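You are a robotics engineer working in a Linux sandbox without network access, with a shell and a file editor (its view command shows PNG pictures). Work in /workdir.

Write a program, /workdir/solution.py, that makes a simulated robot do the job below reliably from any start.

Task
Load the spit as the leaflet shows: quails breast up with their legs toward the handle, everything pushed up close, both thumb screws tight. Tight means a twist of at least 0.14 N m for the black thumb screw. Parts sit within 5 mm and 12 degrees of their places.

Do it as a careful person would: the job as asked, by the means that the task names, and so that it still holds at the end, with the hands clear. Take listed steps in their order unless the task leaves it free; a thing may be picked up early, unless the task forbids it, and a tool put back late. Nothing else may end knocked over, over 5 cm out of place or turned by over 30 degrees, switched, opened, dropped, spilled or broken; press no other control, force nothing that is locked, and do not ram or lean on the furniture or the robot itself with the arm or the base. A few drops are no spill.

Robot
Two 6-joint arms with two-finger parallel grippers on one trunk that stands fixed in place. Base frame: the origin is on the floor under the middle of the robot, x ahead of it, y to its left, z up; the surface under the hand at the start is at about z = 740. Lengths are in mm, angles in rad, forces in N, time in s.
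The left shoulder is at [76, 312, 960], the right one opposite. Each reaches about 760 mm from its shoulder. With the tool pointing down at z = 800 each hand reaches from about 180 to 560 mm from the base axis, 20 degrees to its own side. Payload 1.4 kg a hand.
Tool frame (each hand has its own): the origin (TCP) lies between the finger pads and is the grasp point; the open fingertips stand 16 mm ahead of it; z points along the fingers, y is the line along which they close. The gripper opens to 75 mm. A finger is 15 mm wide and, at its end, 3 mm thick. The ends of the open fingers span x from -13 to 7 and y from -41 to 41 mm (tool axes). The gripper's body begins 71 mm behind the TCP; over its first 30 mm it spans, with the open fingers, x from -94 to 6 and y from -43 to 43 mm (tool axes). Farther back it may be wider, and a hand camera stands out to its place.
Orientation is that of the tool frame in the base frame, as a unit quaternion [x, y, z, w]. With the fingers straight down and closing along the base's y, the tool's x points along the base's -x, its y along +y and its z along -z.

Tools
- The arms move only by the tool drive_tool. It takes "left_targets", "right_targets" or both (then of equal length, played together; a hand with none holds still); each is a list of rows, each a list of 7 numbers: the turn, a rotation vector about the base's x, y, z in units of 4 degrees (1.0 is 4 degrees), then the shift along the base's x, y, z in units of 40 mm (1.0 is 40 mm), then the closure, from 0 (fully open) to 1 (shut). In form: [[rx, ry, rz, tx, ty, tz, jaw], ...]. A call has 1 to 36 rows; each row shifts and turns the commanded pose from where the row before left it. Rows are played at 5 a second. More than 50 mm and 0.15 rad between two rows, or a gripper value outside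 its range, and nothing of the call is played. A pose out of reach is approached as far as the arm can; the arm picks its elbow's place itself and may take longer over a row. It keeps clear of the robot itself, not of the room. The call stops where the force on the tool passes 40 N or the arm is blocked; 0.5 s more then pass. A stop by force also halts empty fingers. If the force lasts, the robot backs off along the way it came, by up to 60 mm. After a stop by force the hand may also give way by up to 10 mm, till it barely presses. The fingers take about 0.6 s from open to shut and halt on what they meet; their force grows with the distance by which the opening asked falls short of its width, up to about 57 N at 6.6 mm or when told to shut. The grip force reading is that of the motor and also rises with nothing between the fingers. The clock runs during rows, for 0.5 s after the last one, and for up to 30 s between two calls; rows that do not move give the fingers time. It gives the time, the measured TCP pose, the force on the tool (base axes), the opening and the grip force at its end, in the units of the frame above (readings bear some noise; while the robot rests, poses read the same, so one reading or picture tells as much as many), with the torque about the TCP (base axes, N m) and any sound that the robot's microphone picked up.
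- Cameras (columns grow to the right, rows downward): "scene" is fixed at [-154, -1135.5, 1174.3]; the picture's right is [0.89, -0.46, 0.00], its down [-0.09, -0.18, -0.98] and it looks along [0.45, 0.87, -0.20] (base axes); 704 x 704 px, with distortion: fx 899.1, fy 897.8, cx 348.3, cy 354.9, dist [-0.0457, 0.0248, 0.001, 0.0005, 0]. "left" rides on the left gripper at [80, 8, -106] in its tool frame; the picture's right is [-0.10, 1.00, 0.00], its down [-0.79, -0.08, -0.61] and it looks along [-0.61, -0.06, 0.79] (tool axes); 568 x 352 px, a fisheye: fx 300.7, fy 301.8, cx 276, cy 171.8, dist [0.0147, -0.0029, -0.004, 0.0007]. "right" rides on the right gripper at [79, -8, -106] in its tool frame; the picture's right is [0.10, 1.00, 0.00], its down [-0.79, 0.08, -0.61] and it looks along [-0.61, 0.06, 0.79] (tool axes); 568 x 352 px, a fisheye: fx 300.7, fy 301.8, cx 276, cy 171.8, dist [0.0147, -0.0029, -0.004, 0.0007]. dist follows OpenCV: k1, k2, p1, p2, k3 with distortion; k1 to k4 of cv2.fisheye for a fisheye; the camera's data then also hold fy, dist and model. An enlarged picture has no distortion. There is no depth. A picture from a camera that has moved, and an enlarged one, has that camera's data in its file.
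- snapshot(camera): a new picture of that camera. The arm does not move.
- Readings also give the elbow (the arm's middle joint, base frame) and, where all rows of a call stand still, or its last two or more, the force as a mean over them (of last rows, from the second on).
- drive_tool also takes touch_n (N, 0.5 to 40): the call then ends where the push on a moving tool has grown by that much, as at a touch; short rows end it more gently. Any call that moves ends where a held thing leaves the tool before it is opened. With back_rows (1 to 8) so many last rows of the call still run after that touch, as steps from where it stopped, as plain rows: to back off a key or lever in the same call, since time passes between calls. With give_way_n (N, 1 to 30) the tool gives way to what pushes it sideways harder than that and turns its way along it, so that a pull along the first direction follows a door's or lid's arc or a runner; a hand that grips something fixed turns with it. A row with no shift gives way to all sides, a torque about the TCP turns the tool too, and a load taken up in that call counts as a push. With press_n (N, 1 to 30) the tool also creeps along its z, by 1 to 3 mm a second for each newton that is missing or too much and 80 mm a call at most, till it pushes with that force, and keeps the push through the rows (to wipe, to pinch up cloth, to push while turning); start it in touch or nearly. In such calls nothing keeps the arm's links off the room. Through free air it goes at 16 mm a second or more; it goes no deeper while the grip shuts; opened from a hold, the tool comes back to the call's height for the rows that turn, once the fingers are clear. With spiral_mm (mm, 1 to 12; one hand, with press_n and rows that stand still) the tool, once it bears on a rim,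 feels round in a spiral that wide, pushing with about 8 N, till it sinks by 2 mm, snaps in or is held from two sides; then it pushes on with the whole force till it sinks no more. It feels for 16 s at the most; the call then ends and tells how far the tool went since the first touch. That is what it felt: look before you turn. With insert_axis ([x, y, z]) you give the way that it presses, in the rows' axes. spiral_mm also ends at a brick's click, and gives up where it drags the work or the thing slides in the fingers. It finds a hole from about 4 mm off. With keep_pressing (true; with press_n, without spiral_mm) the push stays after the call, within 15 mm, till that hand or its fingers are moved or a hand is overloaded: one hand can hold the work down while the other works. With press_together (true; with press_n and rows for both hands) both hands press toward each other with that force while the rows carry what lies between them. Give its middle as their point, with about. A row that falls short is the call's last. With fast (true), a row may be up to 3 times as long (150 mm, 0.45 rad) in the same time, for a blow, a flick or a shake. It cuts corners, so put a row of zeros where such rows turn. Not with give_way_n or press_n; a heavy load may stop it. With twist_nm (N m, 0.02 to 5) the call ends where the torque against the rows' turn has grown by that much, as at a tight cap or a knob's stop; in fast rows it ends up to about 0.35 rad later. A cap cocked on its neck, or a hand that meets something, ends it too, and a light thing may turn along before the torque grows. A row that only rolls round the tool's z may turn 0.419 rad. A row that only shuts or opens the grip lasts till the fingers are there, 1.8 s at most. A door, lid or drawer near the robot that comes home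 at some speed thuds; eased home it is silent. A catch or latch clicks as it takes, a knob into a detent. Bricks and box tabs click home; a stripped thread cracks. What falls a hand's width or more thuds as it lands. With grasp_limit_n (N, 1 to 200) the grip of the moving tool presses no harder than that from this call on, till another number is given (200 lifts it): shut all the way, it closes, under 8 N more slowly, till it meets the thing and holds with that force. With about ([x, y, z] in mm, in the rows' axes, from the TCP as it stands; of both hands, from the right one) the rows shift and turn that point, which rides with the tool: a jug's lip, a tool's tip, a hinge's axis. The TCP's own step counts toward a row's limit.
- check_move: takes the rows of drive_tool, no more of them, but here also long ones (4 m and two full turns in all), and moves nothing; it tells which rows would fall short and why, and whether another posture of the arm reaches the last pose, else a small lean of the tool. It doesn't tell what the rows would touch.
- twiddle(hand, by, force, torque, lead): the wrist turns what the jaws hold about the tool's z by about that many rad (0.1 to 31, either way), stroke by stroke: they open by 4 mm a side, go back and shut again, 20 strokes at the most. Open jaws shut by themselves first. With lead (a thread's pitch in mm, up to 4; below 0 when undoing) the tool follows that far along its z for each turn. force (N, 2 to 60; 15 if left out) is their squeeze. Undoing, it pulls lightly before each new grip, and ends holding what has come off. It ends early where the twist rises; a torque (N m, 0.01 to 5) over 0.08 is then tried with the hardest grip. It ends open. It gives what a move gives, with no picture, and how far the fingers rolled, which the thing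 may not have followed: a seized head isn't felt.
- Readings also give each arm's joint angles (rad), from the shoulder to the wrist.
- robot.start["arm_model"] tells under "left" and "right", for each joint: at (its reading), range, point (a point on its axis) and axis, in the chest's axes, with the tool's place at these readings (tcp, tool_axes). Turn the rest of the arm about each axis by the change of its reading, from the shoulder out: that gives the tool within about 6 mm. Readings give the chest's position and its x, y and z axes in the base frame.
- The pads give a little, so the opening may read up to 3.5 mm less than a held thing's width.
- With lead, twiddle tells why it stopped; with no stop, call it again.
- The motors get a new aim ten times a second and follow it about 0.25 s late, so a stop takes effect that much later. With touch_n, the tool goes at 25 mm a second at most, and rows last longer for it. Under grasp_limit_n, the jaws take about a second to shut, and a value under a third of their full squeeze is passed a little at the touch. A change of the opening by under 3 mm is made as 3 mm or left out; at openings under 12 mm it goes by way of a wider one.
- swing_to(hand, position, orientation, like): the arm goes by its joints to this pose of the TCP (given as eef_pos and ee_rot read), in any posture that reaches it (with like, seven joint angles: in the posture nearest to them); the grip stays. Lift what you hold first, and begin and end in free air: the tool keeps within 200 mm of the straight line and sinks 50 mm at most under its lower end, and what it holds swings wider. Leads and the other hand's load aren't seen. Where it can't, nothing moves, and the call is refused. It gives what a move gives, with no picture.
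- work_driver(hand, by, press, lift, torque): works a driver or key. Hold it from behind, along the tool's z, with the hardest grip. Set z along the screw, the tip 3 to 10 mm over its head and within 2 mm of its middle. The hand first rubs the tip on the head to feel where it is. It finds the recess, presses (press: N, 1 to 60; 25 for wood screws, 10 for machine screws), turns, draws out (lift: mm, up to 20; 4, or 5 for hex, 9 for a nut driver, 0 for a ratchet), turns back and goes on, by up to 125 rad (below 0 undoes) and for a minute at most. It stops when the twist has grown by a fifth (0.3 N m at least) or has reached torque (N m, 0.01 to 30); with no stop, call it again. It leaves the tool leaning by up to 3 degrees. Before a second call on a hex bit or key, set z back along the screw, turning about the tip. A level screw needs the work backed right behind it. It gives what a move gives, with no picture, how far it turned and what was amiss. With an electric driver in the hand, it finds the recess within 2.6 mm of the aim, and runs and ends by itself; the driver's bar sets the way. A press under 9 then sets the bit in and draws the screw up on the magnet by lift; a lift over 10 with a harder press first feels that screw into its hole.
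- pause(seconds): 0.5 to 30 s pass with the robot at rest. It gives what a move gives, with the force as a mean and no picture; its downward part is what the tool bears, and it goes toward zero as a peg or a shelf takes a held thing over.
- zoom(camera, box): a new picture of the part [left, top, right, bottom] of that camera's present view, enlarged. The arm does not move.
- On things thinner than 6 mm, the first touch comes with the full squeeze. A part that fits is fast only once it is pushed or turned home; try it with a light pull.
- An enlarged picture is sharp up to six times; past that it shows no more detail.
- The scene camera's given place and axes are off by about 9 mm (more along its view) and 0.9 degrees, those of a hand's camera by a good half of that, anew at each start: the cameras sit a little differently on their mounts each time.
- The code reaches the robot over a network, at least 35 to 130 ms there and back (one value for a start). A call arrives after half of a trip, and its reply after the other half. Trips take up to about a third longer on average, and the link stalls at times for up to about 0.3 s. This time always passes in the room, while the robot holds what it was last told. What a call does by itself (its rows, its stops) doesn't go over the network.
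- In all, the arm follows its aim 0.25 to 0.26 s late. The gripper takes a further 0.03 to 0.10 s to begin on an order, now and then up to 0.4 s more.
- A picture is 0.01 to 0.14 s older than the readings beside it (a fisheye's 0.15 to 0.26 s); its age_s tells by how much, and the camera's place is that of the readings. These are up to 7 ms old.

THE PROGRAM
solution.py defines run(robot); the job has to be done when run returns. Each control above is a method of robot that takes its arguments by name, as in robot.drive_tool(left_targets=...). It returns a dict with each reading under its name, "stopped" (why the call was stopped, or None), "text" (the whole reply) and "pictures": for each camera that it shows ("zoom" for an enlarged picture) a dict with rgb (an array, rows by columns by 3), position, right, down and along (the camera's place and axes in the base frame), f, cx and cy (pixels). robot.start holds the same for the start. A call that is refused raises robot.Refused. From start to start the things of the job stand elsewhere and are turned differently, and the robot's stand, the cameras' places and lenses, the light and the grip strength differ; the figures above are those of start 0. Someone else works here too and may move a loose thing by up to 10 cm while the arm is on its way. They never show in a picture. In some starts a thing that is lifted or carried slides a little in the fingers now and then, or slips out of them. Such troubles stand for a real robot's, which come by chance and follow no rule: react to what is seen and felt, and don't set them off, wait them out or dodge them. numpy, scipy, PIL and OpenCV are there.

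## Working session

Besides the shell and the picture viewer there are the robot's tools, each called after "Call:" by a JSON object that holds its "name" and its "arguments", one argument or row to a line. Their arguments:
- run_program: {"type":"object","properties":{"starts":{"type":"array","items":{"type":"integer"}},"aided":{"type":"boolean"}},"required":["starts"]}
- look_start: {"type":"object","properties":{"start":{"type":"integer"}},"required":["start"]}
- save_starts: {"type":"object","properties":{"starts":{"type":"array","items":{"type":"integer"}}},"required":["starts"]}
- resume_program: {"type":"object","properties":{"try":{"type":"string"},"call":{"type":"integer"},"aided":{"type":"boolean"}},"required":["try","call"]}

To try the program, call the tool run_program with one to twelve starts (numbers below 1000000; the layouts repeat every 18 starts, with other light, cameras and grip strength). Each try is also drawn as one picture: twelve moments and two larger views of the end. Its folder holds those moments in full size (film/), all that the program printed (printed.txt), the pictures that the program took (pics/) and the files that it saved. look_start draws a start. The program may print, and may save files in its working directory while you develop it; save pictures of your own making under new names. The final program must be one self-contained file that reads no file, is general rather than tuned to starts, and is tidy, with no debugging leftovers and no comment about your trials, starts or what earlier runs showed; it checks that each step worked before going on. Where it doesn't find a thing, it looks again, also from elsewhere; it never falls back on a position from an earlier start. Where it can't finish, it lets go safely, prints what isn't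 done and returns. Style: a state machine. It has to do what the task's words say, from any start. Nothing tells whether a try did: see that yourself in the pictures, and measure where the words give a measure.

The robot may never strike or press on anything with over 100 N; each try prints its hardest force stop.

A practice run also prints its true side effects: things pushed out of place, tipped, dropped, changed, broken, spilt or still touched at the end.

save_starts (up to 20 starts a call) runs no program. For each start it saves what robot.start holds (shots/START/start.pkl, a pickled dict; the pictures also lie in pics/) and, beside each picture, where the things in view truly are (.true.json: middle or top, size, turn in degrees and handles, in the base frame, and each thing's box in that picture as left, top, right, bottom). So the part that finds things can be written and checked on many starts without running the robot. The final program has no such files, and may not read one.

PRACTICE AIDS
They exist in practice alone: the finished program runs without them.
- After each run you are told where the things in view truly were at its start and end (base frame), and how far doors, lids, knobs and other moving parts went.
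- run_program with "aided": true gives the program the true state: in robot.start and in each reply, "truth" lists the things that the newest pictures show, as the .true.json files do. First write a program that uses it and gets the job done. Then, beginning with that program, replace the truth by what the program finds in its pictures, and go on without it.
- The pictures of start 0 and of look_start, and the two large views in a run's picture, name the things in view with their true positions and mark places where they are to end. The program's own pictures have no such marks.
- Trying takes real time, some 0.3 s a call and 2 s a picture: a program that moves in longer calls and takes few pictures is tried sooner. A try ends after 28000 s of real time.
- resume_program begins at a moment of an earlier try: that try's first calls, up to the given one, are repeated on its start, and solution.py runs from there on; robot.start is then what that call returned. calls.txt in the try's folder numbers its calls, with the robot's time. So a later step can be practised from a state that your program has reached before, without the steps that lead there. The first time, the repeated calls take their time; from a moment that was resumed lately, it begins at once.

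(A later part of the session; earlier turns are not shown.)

```bash
cd /workdir && ls && wc -l src/*.py *.py && cat build.sh && cat src/a_base.py src/b_robot.py
```

```text
__pycache__
build.sh
dev.py
e.py
exp5.py
exp6.py
exp_common.py
lib.py
mont.py
old
pics
q1.py
q2.py
q3.py
runs
shots
show_truth.py
skills_dev.py
solution.py
src
start0
state
t1.py
v
   158 src/a_base.py
   323 src/b_robot.py
   153 src/c_calib.py
   158 src/d_shapes.py
   134 src/e_fit.py
   129 src/f_world.py
   118 src/g_parts.py
    50 dev.py
   148 e.py
    17 exp5.py
    16 exp6.py
    84 exp_common.py
  1257 lib.py
    16 mont.py
    28 q1.py
    32 q2.py
    32 q3.py
    12 show_truth.py
   132 skills_dev.py
  1405 solution.py
    15 t1.py
  4417 total
#!/bin/bash
# lib.py = library + development helpers; solution.py = that + an experiment file
cd /workdir; cat src/[a-z]_*.py exp_common.py > lib.py; cat lib.py $1 > solution.py; python3 -m py_compile solution.py
"""Loads a quail spit with a two-armed robot, as the leaflet shows."""
import collections
import copy
import functools
import itertools

import cv2
import numpy as np
from scipy.linalg import block_diag
from scipy.spatial.transform import Rotation

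# ---------------------------------------------------------------------------
# Geometry helpers (mm, rad; poses are 4 x 4 matrices)
# ---------------------------------------------------------------------------
EX, EY, EZ = np.eye(3)
deg = np.radians


def turn(vector):
    return cv2.Rodrigues(np.asarray(vector, float))[0]


def turn_vector(matrix):
    return Rotation.from_matrix(matrix).as_rotvec()


def pose(rotation=None, position=(0, 0, 0)):
    T = np.eye(4)
    if rotation is not None:
        T[:3, :3] = rotation
    T[:3, 3] = position
    return T


def inverse(T):
    return pose(T[:3, :3].T, -T[:3, :3].T @ T[:3, 3])


def apply(T, points):
    return np.asarray(points, float) @ T[:3, :3].T + T[:3, 3]


def shifted(T, shift):
    return pose(T[:3, :3], T[:3, 3] + shift)


def turned(T, vector, about):
    """T turned by a rotation vector about a point, both in the base frame."""
    R = turn(vector)
    return pose(R @ T[:3, :3], about + R @ (T[:3, 3] - about))


def difference(A, B):
    """Rotation vector and shift that lead from pose B to pose A."""
    return np.r_[turn_vector(A[:3, :3] @ B[:3, :3].T), A[:3, 3] - B[:3, 3]]


def between(A, B, share):
    d = difference(B, A) * share
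    return pose(turn(d[:3]) @ A[:3, :3], A[:3, 3] + d[3:])


def unit(v):
    v = np.asarray(v, float)
    return v / np.maximum(np.linalg.norm(v, axis=-1, keepdims=True), 1e-12)


def norm(v):
    return np.linalg.norm(v, axis=-1)


def skew(v):
    return np.cross(np.eye(3), v[..., None, :])


def axes_from(y, z):
    """Rotation with the given z axis and its y axis as near as can be to y."""
    z = unit(z)
    x = unit(np.cross(y, z))
    return np.c_[x, np.cross(z, x), z]


class Trouble(Exception):
    """A step did not work out."""


# ---------------------------------------------------------------------------
# Arm kinematics (side: +1 left, -1 right)
# ---------------------------------------------------------------------------
JOINT_LOW = np.array([-2.583, -1.536, 0.035, -1.536, 0.035, -2.059])
JOINT_HIGH = np.array([3.019, 2.059, 3.054, 1.536, 3.107, 2.059])
UPPER_ARM, FOREARM, ELBOW_BEND, WRIST_LINK = 264.0, 252.24, 0.2402, 74.1
WRIST_TO_TCP = np.array([44.0, 0.0, 166.3])


def shoulder(side):
    return np.array([60.0, 300.0 * side, 960.0])


def chain(q, side):
    """Tool pose, and a point on each joint's axis with that axis."""
    out = np.array([np.cos(q[0]), -side * np.sin(q[0]), 0.0])
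    across = np.array([-out[1], out[0], 0.0])

    def link(angle):
        return out * np.sin(angle) + EZ * np.cos(angle)

    pitch = q[1] + q[2] + q[3]
    p0 = shoulder(side)
    p1 = p0 + 20 * out
    p2 = p1 + UPPER_ARM * link(q[1])
    p3 = p2 + FOREARM * link(q[1] + q[2] - ELBOW_BEND)
    p4 = p3 + WRIST_LINK * link(pitch)
    swing = link(pitch - np.pi / 2)
    R = np.array([-swing, across, link(pitch)]).T
    R = turn(swing * side * (q[4] - np.pi / 2)) @ R @ turn(-side * q[5] * EZ)
    axes = np.array([-side * EZ, across, across, across, side * swing, -side * R[:, 2]])
    return pose(R, p4 + R @ WRIST_TO_TCP), np.array([p0, p1, p2, p3, p4, p4]), axes


def forward(q, side):
    return chain(q, side)[0]


def jacobian(q, side):
    """Rows: turn (rad) and shift (mm) of the tool for each joint."""
    T, points, axes = chain(q, side)
    return np.r_[axes.T, np.cross(axes, T[:3, 3] - points).T]


def solve_joints(T, side):
    """Joint angles for a tool pose, or None beyond the arm's length."""
    R = T[:3, :3]
    wrist = T[:3, 3] - R @ WRIST_TO_TCP - shoulder(side)
    heading = np.arctan2(wrist[1], wrist[0])
    out = np.array([np.cos(heading), np.sin(heading), 0.0])
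    z = R[:, 2]
    pitch = np.arctan2(z @ out, z[2]) % (2 * np.pi)
    swing = EZ * np.sin(pitch) - out * np.cos(pitch)
    u = wrist @ out - 20 - WRIST_LINK * np.sin(pitch)
    v = wrist[2] - WRIST_LINK * np.cos(pitch)
    c = (u * u + v * v - UPPER_ARM ** 2 - FOREARM ** 2) / (2 * UPPER_ARM * FOREARM)
    if abs(c) > 1:
        return None
    elbow = np.arccos(c)
    lean = np.arctan2(u, v) - np.arctan2(FOREARM * np.sin(elbow), UPPER_ARM + FOREARM * c)
    sideways = np.clip(z[1] * out[0] - z[0] * out[1], -1, 1)
    return np.array([-side * heading, lean, elbow + ELBOW_BEND, pitch - lean - elbow - ELBOW_BEND,
                     np.pi / 2 + side * np.arcsin(sideways),
                     -side * np.arctan2(swing @ R[:, 1], -swing @ R[:, 0])])


def wrist_load(q, side):
    """Gravity's torque (N m) on the wrist joints; the joints give a little under it."""
    T, points, axes = chain(q, side)
    moments = np.cross(points[4] + 65 * T[:3, 2] - points, -9.3e-3 * EZ)
    return (axes * moments).sum(1) * [0, 0, 0, 1, 1, 0]


# ---------------------------------------------------------------------------
# Cameras
# ---------------------------------------------------------------------------
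class View:
    """A picture with the calibrated pose of its camera."""

    def __init__(self, picture, T):
        self.rgb = picture["rgb"]
        self.T = T
        self.focal = np.array([picture["f"], picture.get("fy", picture["f"])], float)
        self.centre = np.array([picture["cx"], picture["cy"]], float)
        self.dist = picture["dist"] if picture.get("model") == "fisheye" else None
        self.size = np.array(self.rgb.shape[1::-1])
        self.blind = np.zeros(self.rgb.shape[:2], bool)
        self._slopes, self.maps = {}, {}

    @property
    def eye(self):
        return self.T[:3, 3]

    def scale(self, point):
        """Pixels to a millimetre at a point."""
        return self.focal[0] / norm(point - self.eye)

    def slopes(self, blur):
        """Change of log brightness over one blur width: along columns and rows, for each colour."""
        level = int(round(2 * np.log2(blur)))
        if level not in self._slopes:
            blur = 2 ** (level / 2)
            smooth = cv2.GaussianBlur(np.log(self.rgb.astype(np.float32) + 25), (0, 0), blur)
            self._slopes[level] = np.concatenate(np.gradient(smooth, axis=(1, 0)), 2) * np.float32(blur)
        return self._slopes[level]

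    def _fisheye(self, angle):
        return 1 + sum(k * angle ** (2 * i + 2) for i, k in enumerate(self.dist))

    def project(self, points):
        local = (np.asarray(points, float) - self.eye) @ self.T[:3, :3]
        if self.dist is None:
            scale = 1 / np.maximum(local[..., 2], 1e-3)
        else:
            radius = np.maximum(norm(local[..., :2]), 1e-9)
            angle = np.minimum(np.arctan2(radius, local[..., 2]), 1.5)
            scale = angle * self._fisheye(angle) / radius
        return local[..., :2] * scale[..., None] * self.focal + self.centre

    def local_rays(self, pixels):
        xy = (np.asarray(pixels, float) - self.centre) / self.focal
        if self.dist is None:
            return unit(np.concatenate([xy, np.ones_like(xy[..., :1])], -1))
        radius = angle = np.maximum(norm(xy), 1e-9)
        for _ in range(5):
            angle = radius / self._fisheye(angle)
        return np.concatenate([xy * (np.sin(angle) / radius)[..., None], np.cos(angle)[..., None]], -1)

    def rays(self, pixels):
        return self.local_rays(pixels) @ self.T[:3, :3].T

    def on_level(self, pixels, z):
        rays = self.rays(pixels)
        return self.eye + rays * ((z - self.eye[2]) / np.minimum(rays[..., 2], -1e-3))[..., None]

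    def cover(self, things, border=1.2):
        """Marks the part of the picture that things take up as blind."""
        mask = self.blind.astype(np.uint8)
        for thing in things:
            for corners in thing.shape.pieces:
                corners = apply(thing.T, corners)
                if ((corners - self.eye) @ self.T[:3, 2]).min() > 10:
                    hull = cv2.convexHull(np.clip(self.project(corners), -9000, 9000).astype(np.int32))
                    cv2.fillConvexPoly(mask, hull, 1)
                    cv2.polylines(mask, [hull], True, 1, 1 + int(2 * border * self.scale(thing.place)))
        self.blind = mask > 0

    def shows(self, pixels, border=2):
        """Which pixels lie in the picture and are not hidden by the hand."""
        inside = ((pixels >= border) & (pixels < self.size - 1 - border)).all(-1)
        index = np.where(inside[..., None], np.rint(pixels), 0).astype(int)
        return inside & ~self.blind[index[..., 1], index[..., 0]]


def camera_pose(picture):
    axes = np.array([picture["right"], picture["down"], picture["along"]], float).T
    return pose(Rotation.from_matrix(axes).as_matrix(), picture["position"])


# ---------------------------------------------------------------------------
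# Arms: soft joints with friction and backlash, driven through Cartesian rows
# ---------------------------------------------------------------------------
FRICTION_LAG = np.array([0.010, 0.023, 0.020, 0.021, 0.018, 0.013])
BACKLASH = deg([0.19, 0.07, 0.0, 0.04, 0.09, 0.08])
STIFFNESS = np.array([75.0, 75.0, 75.0, 10.0, 10.0, 10.0])
WRIST_GIVE = deg(0.55)
FULL_OPENING = 75.0


class Arm:
    """One arm. Its poses and joint angles are the true ones, after calibration."""

    def __init__(self, robot, name, side):
        self.robot, self.name, self.side = robot, name, side
        self.motors = np.delete(robot.start["arm_model"][name]["at"], 2)
        self.command = forward(self.motors, side)
        self.aim = self.motors.copy()
        self.wide_picture = robot.start["pictures"][name]
        self.nominal_mount = inverse(self.command) @ camera_pose(self.wide_picture)
        self.set_calibration(np.zeros(19))
        self.play = np.zeros(6)
        self.lag = np.array([FRICTION_LAG, -FRICTION_LAG])
        self.way, self.taut, self.strain = np.zeros(6), np.zeros(6), np.zeros(6)
        self.opening = self.width = FULL_OPENING
        self.stopped, self.in_step, self.rested = None, True, False
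        self.held = None

    def set_calibration(self, values):
        """Six joint offsets, the camera's mount, the shoulder's pose and the amount of backlash."""
        self.calibration, self.offsets, self.slack = values, values[:6], 1 + values[18]
        self.mount = self.nominal_mount @ pose(turn(values[6:9]), values[9:12])
        self.base = shifted(turned(np.eye(4), values[12:15], shoulder(self.side)), values[15:18])

    def joints_for(self, motors, play):
        q = motors + self.offsets + play * self.slack
        return q + WRIST_GIVE * wrist_load(q, self.side)

    def motors_for(self, q):
        return q - self.offsets - WRIST_GIVE * wrist_load(q, self.side)

    def tool_at(self, q):
        return self.base @ forward(q, self.side)

    @property
    def q(self):
        return self.joints_for(self.motors, self.play)

    @property
    def tool(self):
        return self.tool_at(self.q)

    def reach(self, T, margin=0.07):
        """Joint angles for a tool pose, or None if a joint would be near its end."""
        q = solve_joints(inverse(self.base) @ T, self.side)
        if q is None or q[2] < ELBOW_BEND + 0.22 + 2 * margin:
            return None
        motors = q - self.offsets
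        return q if min((motors - JOINT_LOW).min(), (JOINT_HIGH - motors).min()) > margin else None

    # -- readings
    def read(self, reply):
        motors = np.delete(reply[self.name + "_joint angles"], 2)
        self.play = np.clip(self.play - (motors - self.motors), -BACKLASH, BACKLASH)
        self.motors = motors
        self.width = reply[self.name + "_width"]
        self.stopped, self.rested = reply["stopped"], False

    def rest(self):
        """The joints creep on for a moment after a move, and pictures lag."""
        if not self.rested:
            self.read(self.robot.pause(seconds=0.8))
            self.rested = True

    def lose_aim(self, reason):
        """After a stop the robot aims at where the arm stands; that is known only roughly until the next swing."""
        self.stopped, self.in_step = reason, False
        self.aim, self.taut, self.strain = self.motors.copy(), np.zeros(6), np.zeros(6)
        self.command = forward(self.aim, self.side)

    def regain_aim(self):
        """Gives the robot an absolute aim, so that its rows count from a known pose again."""
        self.aim, self.taut = np.clip(self.motors, JOINT_LOW + 0.03, JOINT_HIGH - 0.03), np.zeros(6)
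        self.command = forward(self.aim, self.side)
        try:
            self.read(self.robot.swing_to(hand=self.name, position=self.command[:3, 3].tolist(),
                                          orientation=Rotation.from_matrix(self.command[:3, :3]).as_quat().tolist(),
                                          like=np.insert(self.aim, 2, 0).tolist()))
            self.in_step = True
        except self.robot.Refused:
            pass

    def snapshot(self):
        self.rest()
        return self._view(self.robot.snapshot(camera=self.name)["pictures"][self.name])

    def zoom(self, point, size):
        """Enlarged picture of about so many mm round a point."""
        self.rest()
        wide = View(self.wide_picture, self.tool @ self.mount)
        half = np.clip(wide.focal[0] * size / 2 / norm(point - wide.eye), 40, wide.size[1] / 2 - 1)
        middle = np.clip(wide.project(point), half, wide.size - half - 0.01)
        box = [float(v) for v in np.r_[middle - half, middle + half]]
        return self._view(self.robot.zoom(camera=self.name, box=box)["pictures"]["zoom"])

    def _view(self, picture):
        view = View(picture, self.tool @ self.mount)
        view.cover(hand_at(self.tool, self.width))
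        return view

    # -- rows
    def aims_along(self, path, load=None):
        """Motor aims that make the joints follow a path in spite of their friction and backlash.

        load is the torque (N m) and force (N) that the tool is to exert by the end of the path."""
        aims = []
        previous = start = self.q
        lead = self.aim - self.strain - self.motors - self.play * self.slack
        first_strain, self.strain = self.strain, np.zeros(6)
        if load is not None:
            self.strain = jacobian(path[-1], self.side).T @ (load * [1, 1, 1, 1e-3, 1e-3, 1e-3]) / STIFFNESS
        for i, q in enumerate(path):
            moves = np.abs(q - previous) > 0.0011
            self.way = np.where(moves, np.sign(q - previous), self.way)
            self.taut = np.where((self.way == self.taut) & (np.abs(q - start) < 0.15), self.taut, 0)
            lag = np.where(self.way > 0, self.lag[0], self.lag[1]) - 0.003 * self.way * (self.taut == 0)
            lead = np.where(moves, lag + self.way * BACKLASH * self.slack, lead)
            previous = np.where(moves, q, previous)
            strain = first_strain + (self.strain - first_strain) * (i + 1) / len(path)
            aims.append(self.motors_for(previous) + lead + strain)
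        return aims

    def rows_to(self, aims, openings):
        """Rows of drive_tool that lead through the motor aims."""
        rows = []
        for aim, opening in zip(aims, openings):
            aim = np.clip(aim, JOINT_LOW + 0.01, JOINT_HIGH - 0.01)
            aim[2] = max(aim[2], ELBOW_BEND + 0.12)
            size = difference(forward(aim, self.side), self.command)
            count = int(max(norm(size[:3]) / 0.135, norm(size[3:]) / 45)) + 1
            for share in np.arange(1, count + 1) / count:
                T = forward(self.aim + (aim - self.aim) * share, self.side)
                step = difference(T, self.command)
                closure = float(np.clip(1 - opening / FULL_OPENING, 0, 1))
                rows.append([*map(float, step[:3] / deg(4)), *map(float, step[3:] / 40), closure])
                self.command = T
            self.aim, self.opening = aim, opening
        return rows

    def learn_lag(self, before):
        """Notes how far each joint stays behind its aim after a move in free air."""
        lead, step = self.aim - self.motors, self.motors - before
        usual = np.array([FRICTION_LAG, -FRICTION_LAG])
        for j in np.flatnonzero(self.way):
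            side = 0 if self.way[j] > 0 else 1
            if step[j] * self.way[j] > 0.001:
                self.lag[side, j], self.taut[j] = lead[j], self.way[j]
            elif (lead[j] - self.lag[side, j]) * self.way[j] > -0.002:
                self.lag[side, j], self.taut[j] = lead[j] + 0.0005 * self.way[j], self.way[j]
        self.lag = np.clip(self.lag, usual - 0.02, usual + 0.02)

    # -- paths
    def joint_path(self, goal, speed=1.0, start=None):
        start = self.q if start is None else start
        marks = [forward(start + (goal - start) * s, self.side) for s in np.linspace(0, 1, 5)]
        steps = np.array([difference(b, a) for a, b in zip(marks, marks[1:])])
        rows = max(norm(steps[:, :3]).sum() / 0.10, norm(steps[:, 3:]).sum() / 32, np.abs(goal - start).max() / 0.12)
        return [start + (goal - start) * s for s in eased(rows / speed)]

    def straight_path(self, goal, step=12.0, start=None):
        start = self.tool if start is None else start
        d = difference(goal, start)
        rows = max(norm(d[3:]) / step, norm(d[:3]) * 200 / step)
        path = [self.reach(between(start, goal, s), 0.02) for s in eased(rows)]
        if any(q is None for q in path):
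            raise Trouble("a straight move leaves the reach of the %s arm" % self.name)
        return path

    # -- moves
    def follow(self, path, load=None, opening=None, **options):
        opening = self.opening if opening is None else opening
        before = self.motors
        aims = self.aims_along(path, load)
        drive({self: self.rows_to(aims + aims[-1:], itertools.repeat(opening))}, **options)
        if load is None and not self.stopped:
            self.learn_lag(before)

    def settle(self, goal, tolerance=1.0, tries=6, loose=None):
        """Works the tool onto a pose in free air, moving as few joints as will do, since each one sticks and slips.

        Along the direction loose the place matters little. Returns the miss that is left."""
        weights = np.diag([90.0, 90.0, 90.0, 1.0, 1.0, 1.0])
        if loose is not None:
            weights[3:, 3:] -= 0.75 * np.outer(loose, loose)
        for attempt in range(tries + 1):
            miss = weights @ difference(goal, self.tool)
            if norm(miss) < tolerance or attempt == tries:
                return norm(miss)
            effects = weights @ jacobian(self.q, self.side)
            options = []
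            for chosen in itertools.product((0, 1), repeat=6):
                step = np.linalg.lstsq(effects * chosen, miss, rcond=1e-6)[0]
                scatter = np.where(np.sign(step) == self.taut, 0.0018, 0.003) + np.maximum(0.004 - np.abs(step), 0)
                options.append((norm(miss - effects @ step) ** 2 + ((effects * chosen * scatter) ** 2).sum(), step))
            self.follow([self.q + min(options[1:], key=lambda option: option[0])[1]])

    def glide(self, goal, step=12.0, **options):
        self.follow(self.straight_path(goal, step), **options)

    def set_fingers(self, opening, **options):
        drive({self: self.rows_to([self.aim], [opening])}, **options)


def eased(rows):
    """Shares of a way, one for each row, that start and end gently."""
    count = int(np.ceil(rows)) + (2 if rows > 2 else 0)
    speed = np.minimum(1, np.minimum(np.arange(1, count + 1), np.arange(count, 0, -1) - 0.4) / 2.2)
    return np.cumsum(speed) / speed.sum() if count > 1 else np.ones(1)


def drive(rows_of, **options):
    """Plays rows for one arm or both."""
    count = max(map(len, rows_of.values()))
    padded = {arm: rows + [[0.0] * 6 + rows[-1][6:]] * (count - len(rows)) for arm, rows in rows_of.items()}
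    robot = next(iter(rows_of)).robot
    for first in range(0, count, 36):
        reply = robot.drive_tool(**{arm.name + "_targets": rows[first:first + 36] for arm, rows in padded.items()},
                                 **options)
        for arm in rows_of:
            arm.read(reply)
        if reply["stopped"] or any("out of reach" in key for key in reply):
            for arm in rows_of:
                arm.lose_aim(reply["stopped"] or "out of reach")
            break
    return reply
```

```bash
cd /workdir && cat src/c_calib.py src/d_shapes.py
```

```text
# ---------------------------------------------------------------------------
# Self-calibration: bundle adjustment of the hand cameras' pictures
# ---------------------------------------------------------------------------
CALIBRATION_SPREAD = np.r_[deg([1.5, 1.0, 1.0, 3.0, 3.0, 3.0]), deg([0.5, 0.5, 0.5]), 4.0, 4.0, 9.0,
                           deg([0.4, 0.4, 0.4]), 2.5, 2.5, 2.5, 0.3]
POSE_SLACK = np.r_[deg([0.1, 0.1, 0.1]), 0.5, 0.5, 0.5]


def hand_in_picture(views):
    """Mask of the dark hand, which stays put while the rest of the picture changes."""
    brightest = np.percentile([view.rgb.max(2) for view in views], 80, axis=0)
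    level = 0.62 * np.median(brightest[:100])
    return cv2.dilate((brightest < level).astype(np.uint8), np.ones((21, 21), np.uint8)) > 0


def feature_tracks(views):
    """Features matched over the views: for each sighting its view, its track and its ray."""
    sift = cv2.SIFT_create(1200, contrastThreshold=0.012)
    rays, marks = [], []
    for view in views:
        keys, descriptors = sift.detectAndCompute(cv2.cvtColor(view.rgb, cv2.COLOR_RGB2GRAY),
                                                  (~view.blind).astype(np.uint8))
        rays.append(view.local_rays(np.array([key.pt for key in keys]) - 0.25))
        marks.append(np.sqrt(descriptors / descriptors.sum(1, keepdims=True)))
    parent = {}

    def root(key):
        while parent.setdefault(key, key) != key:
            key = parent[key]
        return key

    for i, j in itertools.combinations(range(len(views)), 2):
        likeness = marks[i] @ marks[j].T
        a, b = np.arange(len(likeness)), likeness.argmax(1)
        best, mutual = likeness[a, b], likeness.argmax(0)[b] == a
        likeness[a, b] = 0
        normals = unit(np.cross(rays[i] @ views[i].T[:3, :3].T, views[i].eye - views[j].eye))
        off_plane = np.abs((normals * (rays[j][b] @ views[j].T[:3, :3].T)).sum(1))
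        keep = mutual & (1 - best < 0.64 * (1 - likeness.max(1))) & (off_plane < 0.22)
        a, b = a[keep], b[keep]
        if len(a) < 12:
            continue
        _, good = cv2.findEssentialMat(rays[i][a, :2] / rays[i][a, 2:], rays[j][b, :2] / rays[j][b, 2:],
                                       np.eye(3), cv2.RANSAC, 0.999, 0.004)
        if good is not None and good.sum() >= 12:
            for x, y in zip(a[good.ravel() > 0], b[good.ravel() > 0]):
                parent[root((i, x))] = root((j, y))
    groups = {}
    for key in list(parent):
        groups.setdefault(root(key), []).append(key)
    tracks = [g for g in groups.values() if len(g) >= 3 and len({i for i, _ in g}) == len(g)]
    sightings = [(i, n, rays[i][k]) for n, track in enumerate(tracks) for i, k in track]
    if len(tracks) < 100:
        raise Trouble("too few features to calibrate the arms")
    return tuple(np.array(column) for column in zip(*sightings))


def summed(index, values, count):
    total = np.zeros((count,) + values.shape[1:])
    np.add.at(total, index, values)
    return total


def calibrate(arms, shots):
    """Fits the arms' calibration to shots (arm, motors, play, view) and corrects the views' poses."""
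    views = [shot[3] for shot in shots]
    cam, track, rays = feature_tracks(views)
    cams, tracks, size = len(views), track.max() + 1, len(CALIBRATION_SPREAD)

    def predicted(shot, nudge=0.0):
        arm, motors, play, _ = shot
        arm = copy.copy(arm)
        arm.set_calibration(arm.calibration + nudge)
        return arm.tool_at(arm.joints_for(motors, play)) @ arm.mount

    def sight_lines():
        T = np.array([view.T for view in views])[cam]
        return T[:, :3, 3], np.einsum("nij,nj->ni", T[:, :3, :3], rays)

    eyes, lines = sight_lines()
    across = np.eye(3) - lines[:, :, None] * lines[:, None, :]
    points = np.linalg.solve(summed(track, across, tracks) + 1e-9 * np.eye(3),
                             summed(track, across @ eyes[..., None], tracks))[..., 0]
    for scale in np.repeat([0.06, 0.02, 0.008, 0.003, 0.0015], 4):
        eyes, lines = sight_lines()
        distance = norm(points[track] - eyes)
        toward = (points[track] - eyes) / distance[:, None]
        error = (toward - lines)[..., None]
        weight = (1 / (0.7 * scale * (1 + (norm(error[..., 0]) / scale) ** 2)) ** 2)[:, None, None]
        by_point = (np.eye(3) - toward[:, :, None] * toward[:, None, :]) / distance[:, None, None]
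        by_cam = np.concatenate([skew(lines), -by_point], 2)
        point_t, cam_t = weight * by_point.transpose(0, 2, 1), weight * by_cam.transpose(0, 2, 1)
        point_inverse = np.linalg.inv(summed(track, point_t @ by_point, tracks) + 1e-4 * np.eye(3))
        point_slope = summed(track, point_t @ error, tracks)
        mixed = np.zeros((tracks, cams, 6, 3))
        mixed[track, cam] = cam_t @ by_point
        mixed = mixed.reshape(tracks, cams * 6, 3)
        reduced = mixed @ point_inverse
        cam_matrix = block_diag(*summed(cam, cam_t @ by_cam, cams)) - np.tensordot(reduced, mixed, ([0, 2], [0, 2]))
        cam_slope = summed(cam, cam_t @ error, cams).ravel() - (reduced @ point_slope).sum(0).ravel()

        tie = np.zeros((cams * 6, cams * 6 + size * len(arms)))
        tie[:, :cams * 6] = np.eye(cams * 6)
        gap = np.zeros(cams * 6)
        for i, shot in enumerate(shots):
            T = predicted(shot)
            gap[6 * i:6 * i + 6] = difference(views[i].T, T)
            for k, nudge in enumerate(np.diag(CALIBRATION_SPREAD * 1e-3)):
                change = difference(predicted(shot, nudge), T) / nudge[k]
                tie[6 * i:6 * i + 6, cams * 6 + size * arms.index(shot[0]) + k] = -change
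        slack = np.tile(POSE_SLACK, cams)
        tie_weight = 1 / slack ** 2 / (1 + (gap / slack / 3) ** 2)
        prior = np.tile(CALIBRATION_SPREAD ** -2, len(arms))
        step = -np.linalg.solve(
            block_diag(cam_matrix, np.diag(prior)) + tie.T @ (tie_weight[:, None] * tie),
            np.r_[cam_slope, prior * np.concatenate([arm.calibration for arm in arms])] + tie.T @ (tie_weight * gap))
        points -= (point_inverse @ (point_slope + (step[:cams * 6] @ mixed)[..., None]))[..., 0]
        for view, change in zip(views, step[:cams * 6].reshape(-1, 6)):
            view.T = pose(turn(change[:3]) @ view.T[:3, :3], view.eye + change[3:])
        for arm, change in zip(arms, step[cams * 6:].reshape(-1, size)):
            arm.set_calibration(arm.calibration + change)
    return gap.reshape(-1, 6), np.bincount(cam[norm(error[..., 0]) < 0.004], minlength=cams)


SURVEY_JOINTS = np.array([
    (-0.8, 0.0, 2.1, 0.8, 1.1, 1.7), (-0.35, 0.3, 1.85, 0.3, 1.3, 0.6), (-0.35, 0.55, 1.4, 1.0, 1.05, 0.8),
    (-0.2, 0.6, 1.4, 1.0, 1.0, 1.7), (-0.1, -0.1, 2.15, 0.35, 1.2, 0.5), (-0.2, -0.05, 1.9, 0.8, 1.15, -0.2),
    (0.1, 0.8, 0.9, 1.2, 1.1, -0.5), (-0.4, 0.8, 0.9, 1.4, 1.7, -1.7), (0.0, 0.2, 1.7, 0.7, 1.7, -0.7),
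    (0.0, 0.6, 1.4, 1.0, 2.1, -1.7), (0.4, 0.5, 1.5, 0.8, 2.0, -1.4), (0.6, -0.1, 2.1, 1.0, 1.7, -1.4),
    (0.65, 0.1, 2.0, 0.75, 2.3, -0.2), (0.4, 0.7, 1.1, 1.4, 1.9, -0.3), (0.35, 0.5, 1.1, 1.3, 1.9, 0.9),
    (0.35, -0.3, 2.35, 0.45, 2.1, 0.8), (-0.1, 0.1, 1.7, 1.35, 1.6, 0.1)])


def survey(arms):
    """Both hands look over the table from many postures; returns the shots."""
    def shoot(arm):
        view = arm.snapshot()
        return arm, arm.motors, arm.play, view

    shots = [shoot(arm) for arm in arms]
    for q in SURVEY_JOINTS:
        paths = {arm: arm.joint_path(q, 1.25) for arm in arms}
        drive({arm: arm.rows_to(arm.aims_along(path + path[-1:]), itertools.repeat(FULL_OPENING))
               for arm, path in paths.items()})
        shots += [shoot(arm) for arm in arms]
    for arm in arms:
        views = [shot[3] for shot in shots if shot[0] is arm]
        blind = hand_in_picture(views)
        for view in views:
            view.blind = blind
    return shots


# ---------------------------------------------------------------------------
# Shapes: stacks of convex slices, used for seeing things and for keeping clear of them
# ---------------------------------------------------------------------------
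def square(x, half_y, half_z, y=0.0, z=0.0):
    """A rectangular ring across the x axis."""
    return np.array([(x, y + a * half_y, z + b * half_z) for a, b in ((1, 1), (-1, 1), (-1, -1), (1, -1))], float)


def lathe(profile, sides=20, y=0.0):
    """Rings round the x axis from pairs of place and radius."""
    angles = (np.arange(sides) + 0.5) * 2 * np.pi / sides
    return np.array([np.c_[np.full(sides, x), y + r * np.cos(angles), r * np.sin(angles)] for x, r in profile])


def upright(rings):
    """Rings round the x axis, stood up so that they run round the z axis."""
    return np.asarray(rings)[..., [1, 2, 0]]


def block(low, high):
    middle, half = (np.array(high) + low) / 2, (np.array(high) - low) / 2
    return np.array([square(x, half[1], half[2], middle[1], middle[2]) for x in (low[0], high[0])])


class Shape:
    """Solids, each a stack of rings, and marks, each a ring on a face with that face's normal."""

    def __init__(self, solids, marks=(), spacing=2.5):
        self.slices, self.pieces, edges = [], [], []
        for rings in map(np.asarray, solids):
            middles = rings.mean(1)
            along = unit(np.cross(rings[0, 1] - rings[0, 0], rings[0, 2] - rings[0, 1]))
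            along *= np.sign(along @ (middles[-1] - middles[0]))
            ahead = np.roll(rings, -1, 1)
            faces = unit(np.cross(ahead[1:] - rings[:-1], rings[1:] - ahead[:-1]))
            faces *= np.sign(((rings[1:] - middles[1:, None]) * faces).sum(-1))[..., None]
            caps = np.tile(along, (1, rings.shape[1], 1))
            layers = np.concatenate([-caps, faces, caps])
            edges += zip(*(a.reshape(-1, 3) for a in (rings, ahead, layers[:-1], layers[1:])))
            edges += zip(*(a.reshape(-1, 3) for a in (rings[:-1], rings[1:], faces, np.roll(faces, 1, 1))))
            for k, sides in enumerate(faces):
                normals = np.r_[sides, [-along, along]]
                self.pieces.append(rings[k:k + 2].reshape(-1, 3))
                self.slices.append((normals, (normals * np.r_[rings[k], middles[k:k + 2]]).sum(1)))
        for ring, normal in marks:
            edges += [(a, b, normal, normal) for a, b in zip(ring, np.roll(ring, -1, 0))]
        start, end, one, other = (np.array(column, float) for column in zip(*edges))
        counts = np.ceil(norm(end - start) / spacing).astype(int)
        index = np.repeat(np.arange(len(counts)), counts)
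        shares = np.concatenate([(np.arange(n) + 0.5) / n for n in counts])
        self.points = start[index] + (end - start)[index] * shares[:, None]
        self.tangents, self.faces = unit(end - start)[index], np.array([one[index], other[index]])
        bend = self.faces.prod(0).sum(1)
        self.sharp = (bend < 0.8) | (bend > 0.99999)
        self.corners = np.unique(np.r_[start, end], axis=0)
        self.hull = np.r_[self.corners, self.points[self.sharp]]
        self.low, self.high = self.corners.min(0), self.corners.max(0)

    def clearance(self, points, enough):
        """About how far the nearest point lies outside the shape, if that is less than enough."""
        near = points[((points > self.low - enough) & (points < self.high + enough)).all(1)]
        if not len(near):
            return enough
        return min(enough, *((near @ normals.T - levels).max(1).min() for normals, levels in self.slices))

    def hides(self, points, eye, grow=-0.3):
        """Which points lie behind the shape, as seen from eye."""
        hidden = np.zeros(len(points), bool)
        for normals, levels in self.slices:
            outside, rate = points @ normals.T - levels - grow, (eye - points) @ normals.T
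            crossing = -outside / np.where(np.abs(rate) < 1e-9, 1e-9, rate)
            hidden |= np.where(rate < 0, crossing, 0).max(1, initial=0) < np.where(rate >= 0, crossing, 1).min(1)
        return hidden

    def outline(self, eye):
        """The edge points that show from eye, and their tangents."""
        front = (self.faces * (eye - self.points)).sum(-1) > 0
        index = np.flatnonzero((front[0] != front[1]) | (self.sharp & front[0]))
        index = index[~self.hides(self.points[index], eye)]
        return self.points[index], self.tangents[index]


class Fleshy(Shape):
    """A rough solid whose outline is that of chains of balls (x, y, z, radius), mirrored in y."""

    def __init__(self, solids, chains):
        super().__init__(solids, spacing=6)
        balls = np.concatenate([np.linspace(a, b, int(norm(np.subtract(a, b)) / 2.5) + 2)
                                for chain in chains for a, b in zip(chain, chain[1:])])
        self.balls = np.unique(np.r_[balls, balls * [1, -1, 1, 1]], axis=0)

    def outline(self, eye):
        centres, radii = self.balls[:, :3], self.balls[:, 3]
        sight = unit(centres - eye)
        counts = (radii * 3).astype(int)
        ball = np.repeat(np.arange(len(radii)), counts)
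        angles = np.concatenate([np.arange(n) * 2 * np.pi / n for n in counts])[:, None]
        sideways = unit(np.cross(sight, EX + 0.3 * EY))
        outward = sideways[ball] * np.cos(angles) + np.cross(sight, sideways)[ball] * np.sin(angles)
        points = centres[ball] + outward * radii[ball, None]
        covers = unit(points - eye) @ sight.T > np.sqrt(1 - ((radii - 0.12) / norm(centres - eye)) ** 2)
        free = ~covers.any(1)
        return points[free], np.cross(outward, sight[ball])[free]


def tine(start, end, y):
    return lathe([(start, 1.5), (end - np.sign(end) * 7, 1.5), (end, 0.5)], 8, y)


def hole_rims(half_length, half):
    return [(square(half_length, half, half), EX), (square(-half_length, half, half), -EX)]


def finger(side):
    return Shape([upright([square(z, (6.5 - back) / 2, thick / 2, (6.5 + back) / 2, side * thick / 2)
                           for z, back, thick in ((16, -5, 3), (-11, -32, 8), (-33, -65, 15), (-44, -94, 21),
                                                  (-75, -94, 24))])], spacing=5)


# Parts: x runs along the hole (for a screw: toward its tip) and z is up.
BEARING = Shape([lathe([(-11.8, 16), (-6, 16), (-4, 13.5), (4, 13.5), (6, 16), (11.8, 16)], 24)], hole_rims(11.8, 6.5))
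END_FORK = Shape([block((-11, -14, -11), (11, 14, 11)), upright(lathe([(11, 7), (21, 7)])),
                  tine(11, 46, 10.5), tine(11, 46, -10.5)],
                 hole_rims(11, 7) + [(upright(lathe([(21, 3.25)], 10))[0], EZ)])
DOUBLE_FORK = Shape([block((-7, -14, -11), (7, 14, 11))] +
                    [tine(7 * way, 42 * way, y) for way in (1, -1) for y in (10.5, -10.5)], hole_rims(7, 7))
SCREW = Shape([lathe([(-7, 12.3), (7, 12.3)], 24), lathe([(7, 5.5), (25, 5.5)], 16), lathe([(25, 2.5), (34, 2.5)], 10)])
HANDLE = Shape([lathe([(-50, 14.4), (-34, 14.4)], 8), lathe([(-34, 14.1), (45, 14.1), (50, 11)], 8)],
               [(square(-50, 6.5, 6.5), -EX)], spacing=4)
QUAIL = Fleshy([lathe([(-47, 19), (-35, 27), (22, 27), (47, 13)], 10) + 5.5 * EZ], [
    [(-34.7, 13.0, 4.9, 8.9), (-23.9, 5.9, 1.0, 18.5), (25.3, 2.2, -6.2, 12.1)],                             # flank
    [(-36.4, 9.9, 19.0, 8.8), (-24.8, 7.6, 20.4, 12.1), (-8.6, 9.6, 19.7, 9.5)],                             # breast
    [(6.1, 17.3, 15.2, 10.1), (26.8, 14.2, 16.2, 6.4), (38.7, 9.5, 11.7, 3.8), (43.5, 7.6, 10.0, 4.4)],      # leg
    [(4.7, 12.3, -5.4, 13.4), (16.3, 11.1, -4.1, 13.6)],                                                     # thigh
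    [(-21.7, 23.4, -3.1, 3.0), (-13.0, 25.0, -6.1, 3.9), (-39.3, 21.3, -14.1, 3.4)],                         # wing
    [(-42.1, 4.4, -10.9, 4.9), (-42.1, 0.0, -10.9, 4.9)],                                                    # neck
    [(29.7, 0.0, -8.8, 9.2), (41.5, 0.0, -9.8, 3.8)]])                                                       # tail

# Furniture. The stand's origin is the middle of its collar's face; x runs along the rod.
ROD_HEIGHT, ROD_LENGTH, POINT_LENGTH = 80.0, 448.0, 15.0
STAND = Shape([lathe([(-12, 12), (0, 12)]), block((-72, -21, -71), (-12, 21, 20)), block((-91, -49, -80), (7, 49, -71)),
               upright(lathe([(34, 19), (46, 19)], 8)) - [42, 0, 0], block((-95, -4, -4), (-72, 4, 4))], spacing=5)
ROD = Shape([[square(0, 4, 4), square(ROD_LENGTH - POINT_LENGTH, 4, 4), square(ROD_LENGTH, 1, 1)]], spacing=4)
ROD_END = Shape([[square(-60, 4, 4), square(-POINT_LENGTH, 4, 4), square(0, 1, 1)]], spacing=2)
HOLDER = Shape([block((-55, -25, -9), (55, 25, 9))], spacing=6)
TRAY = Shape([block((-200, -57.5, -7), (200, 57.5, -3))] +
             [block((-200, y - 2, -3), (200, y + 2, 7)) for y in (-55.5, 55.5)] +
             [block((x - 2, -57.5, -3), (x + 2, 57.5, 7)) for x in (-198, 198)], spacing=10)
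LEAFLET = Shape([[np.array([(x, -96, -132), (x, 96, -132), (x, 96, 132), (x, 40, 132)], float) for x in (-210, 210)]],
                spacing=15)

# The robot: its base in the base frame, its hand in the tool frame.
ROBOT_BASE = Shape([block((-200, -465, 600), (160, 465, 862)), block((-200, -70, 862), (60, 70, 1400))] +
                   [block((-10, y - 65, 862), (125, y + 65, 1000)) for y in (-300, 300)], spacing=25)
FINGERS = {1: finger(1), -1: finger(-1)}
PALM = Shape([block((-94, -43, -101), (7, 43, -71)), upright(lathe([(-200, 32), (-101, 32)], 8)) - [44, 0, 0],
              block((-20, -12, -122), (75, 12, -108)), block((66, -24, -130), (102, 24, -94))], spacing=10)
```

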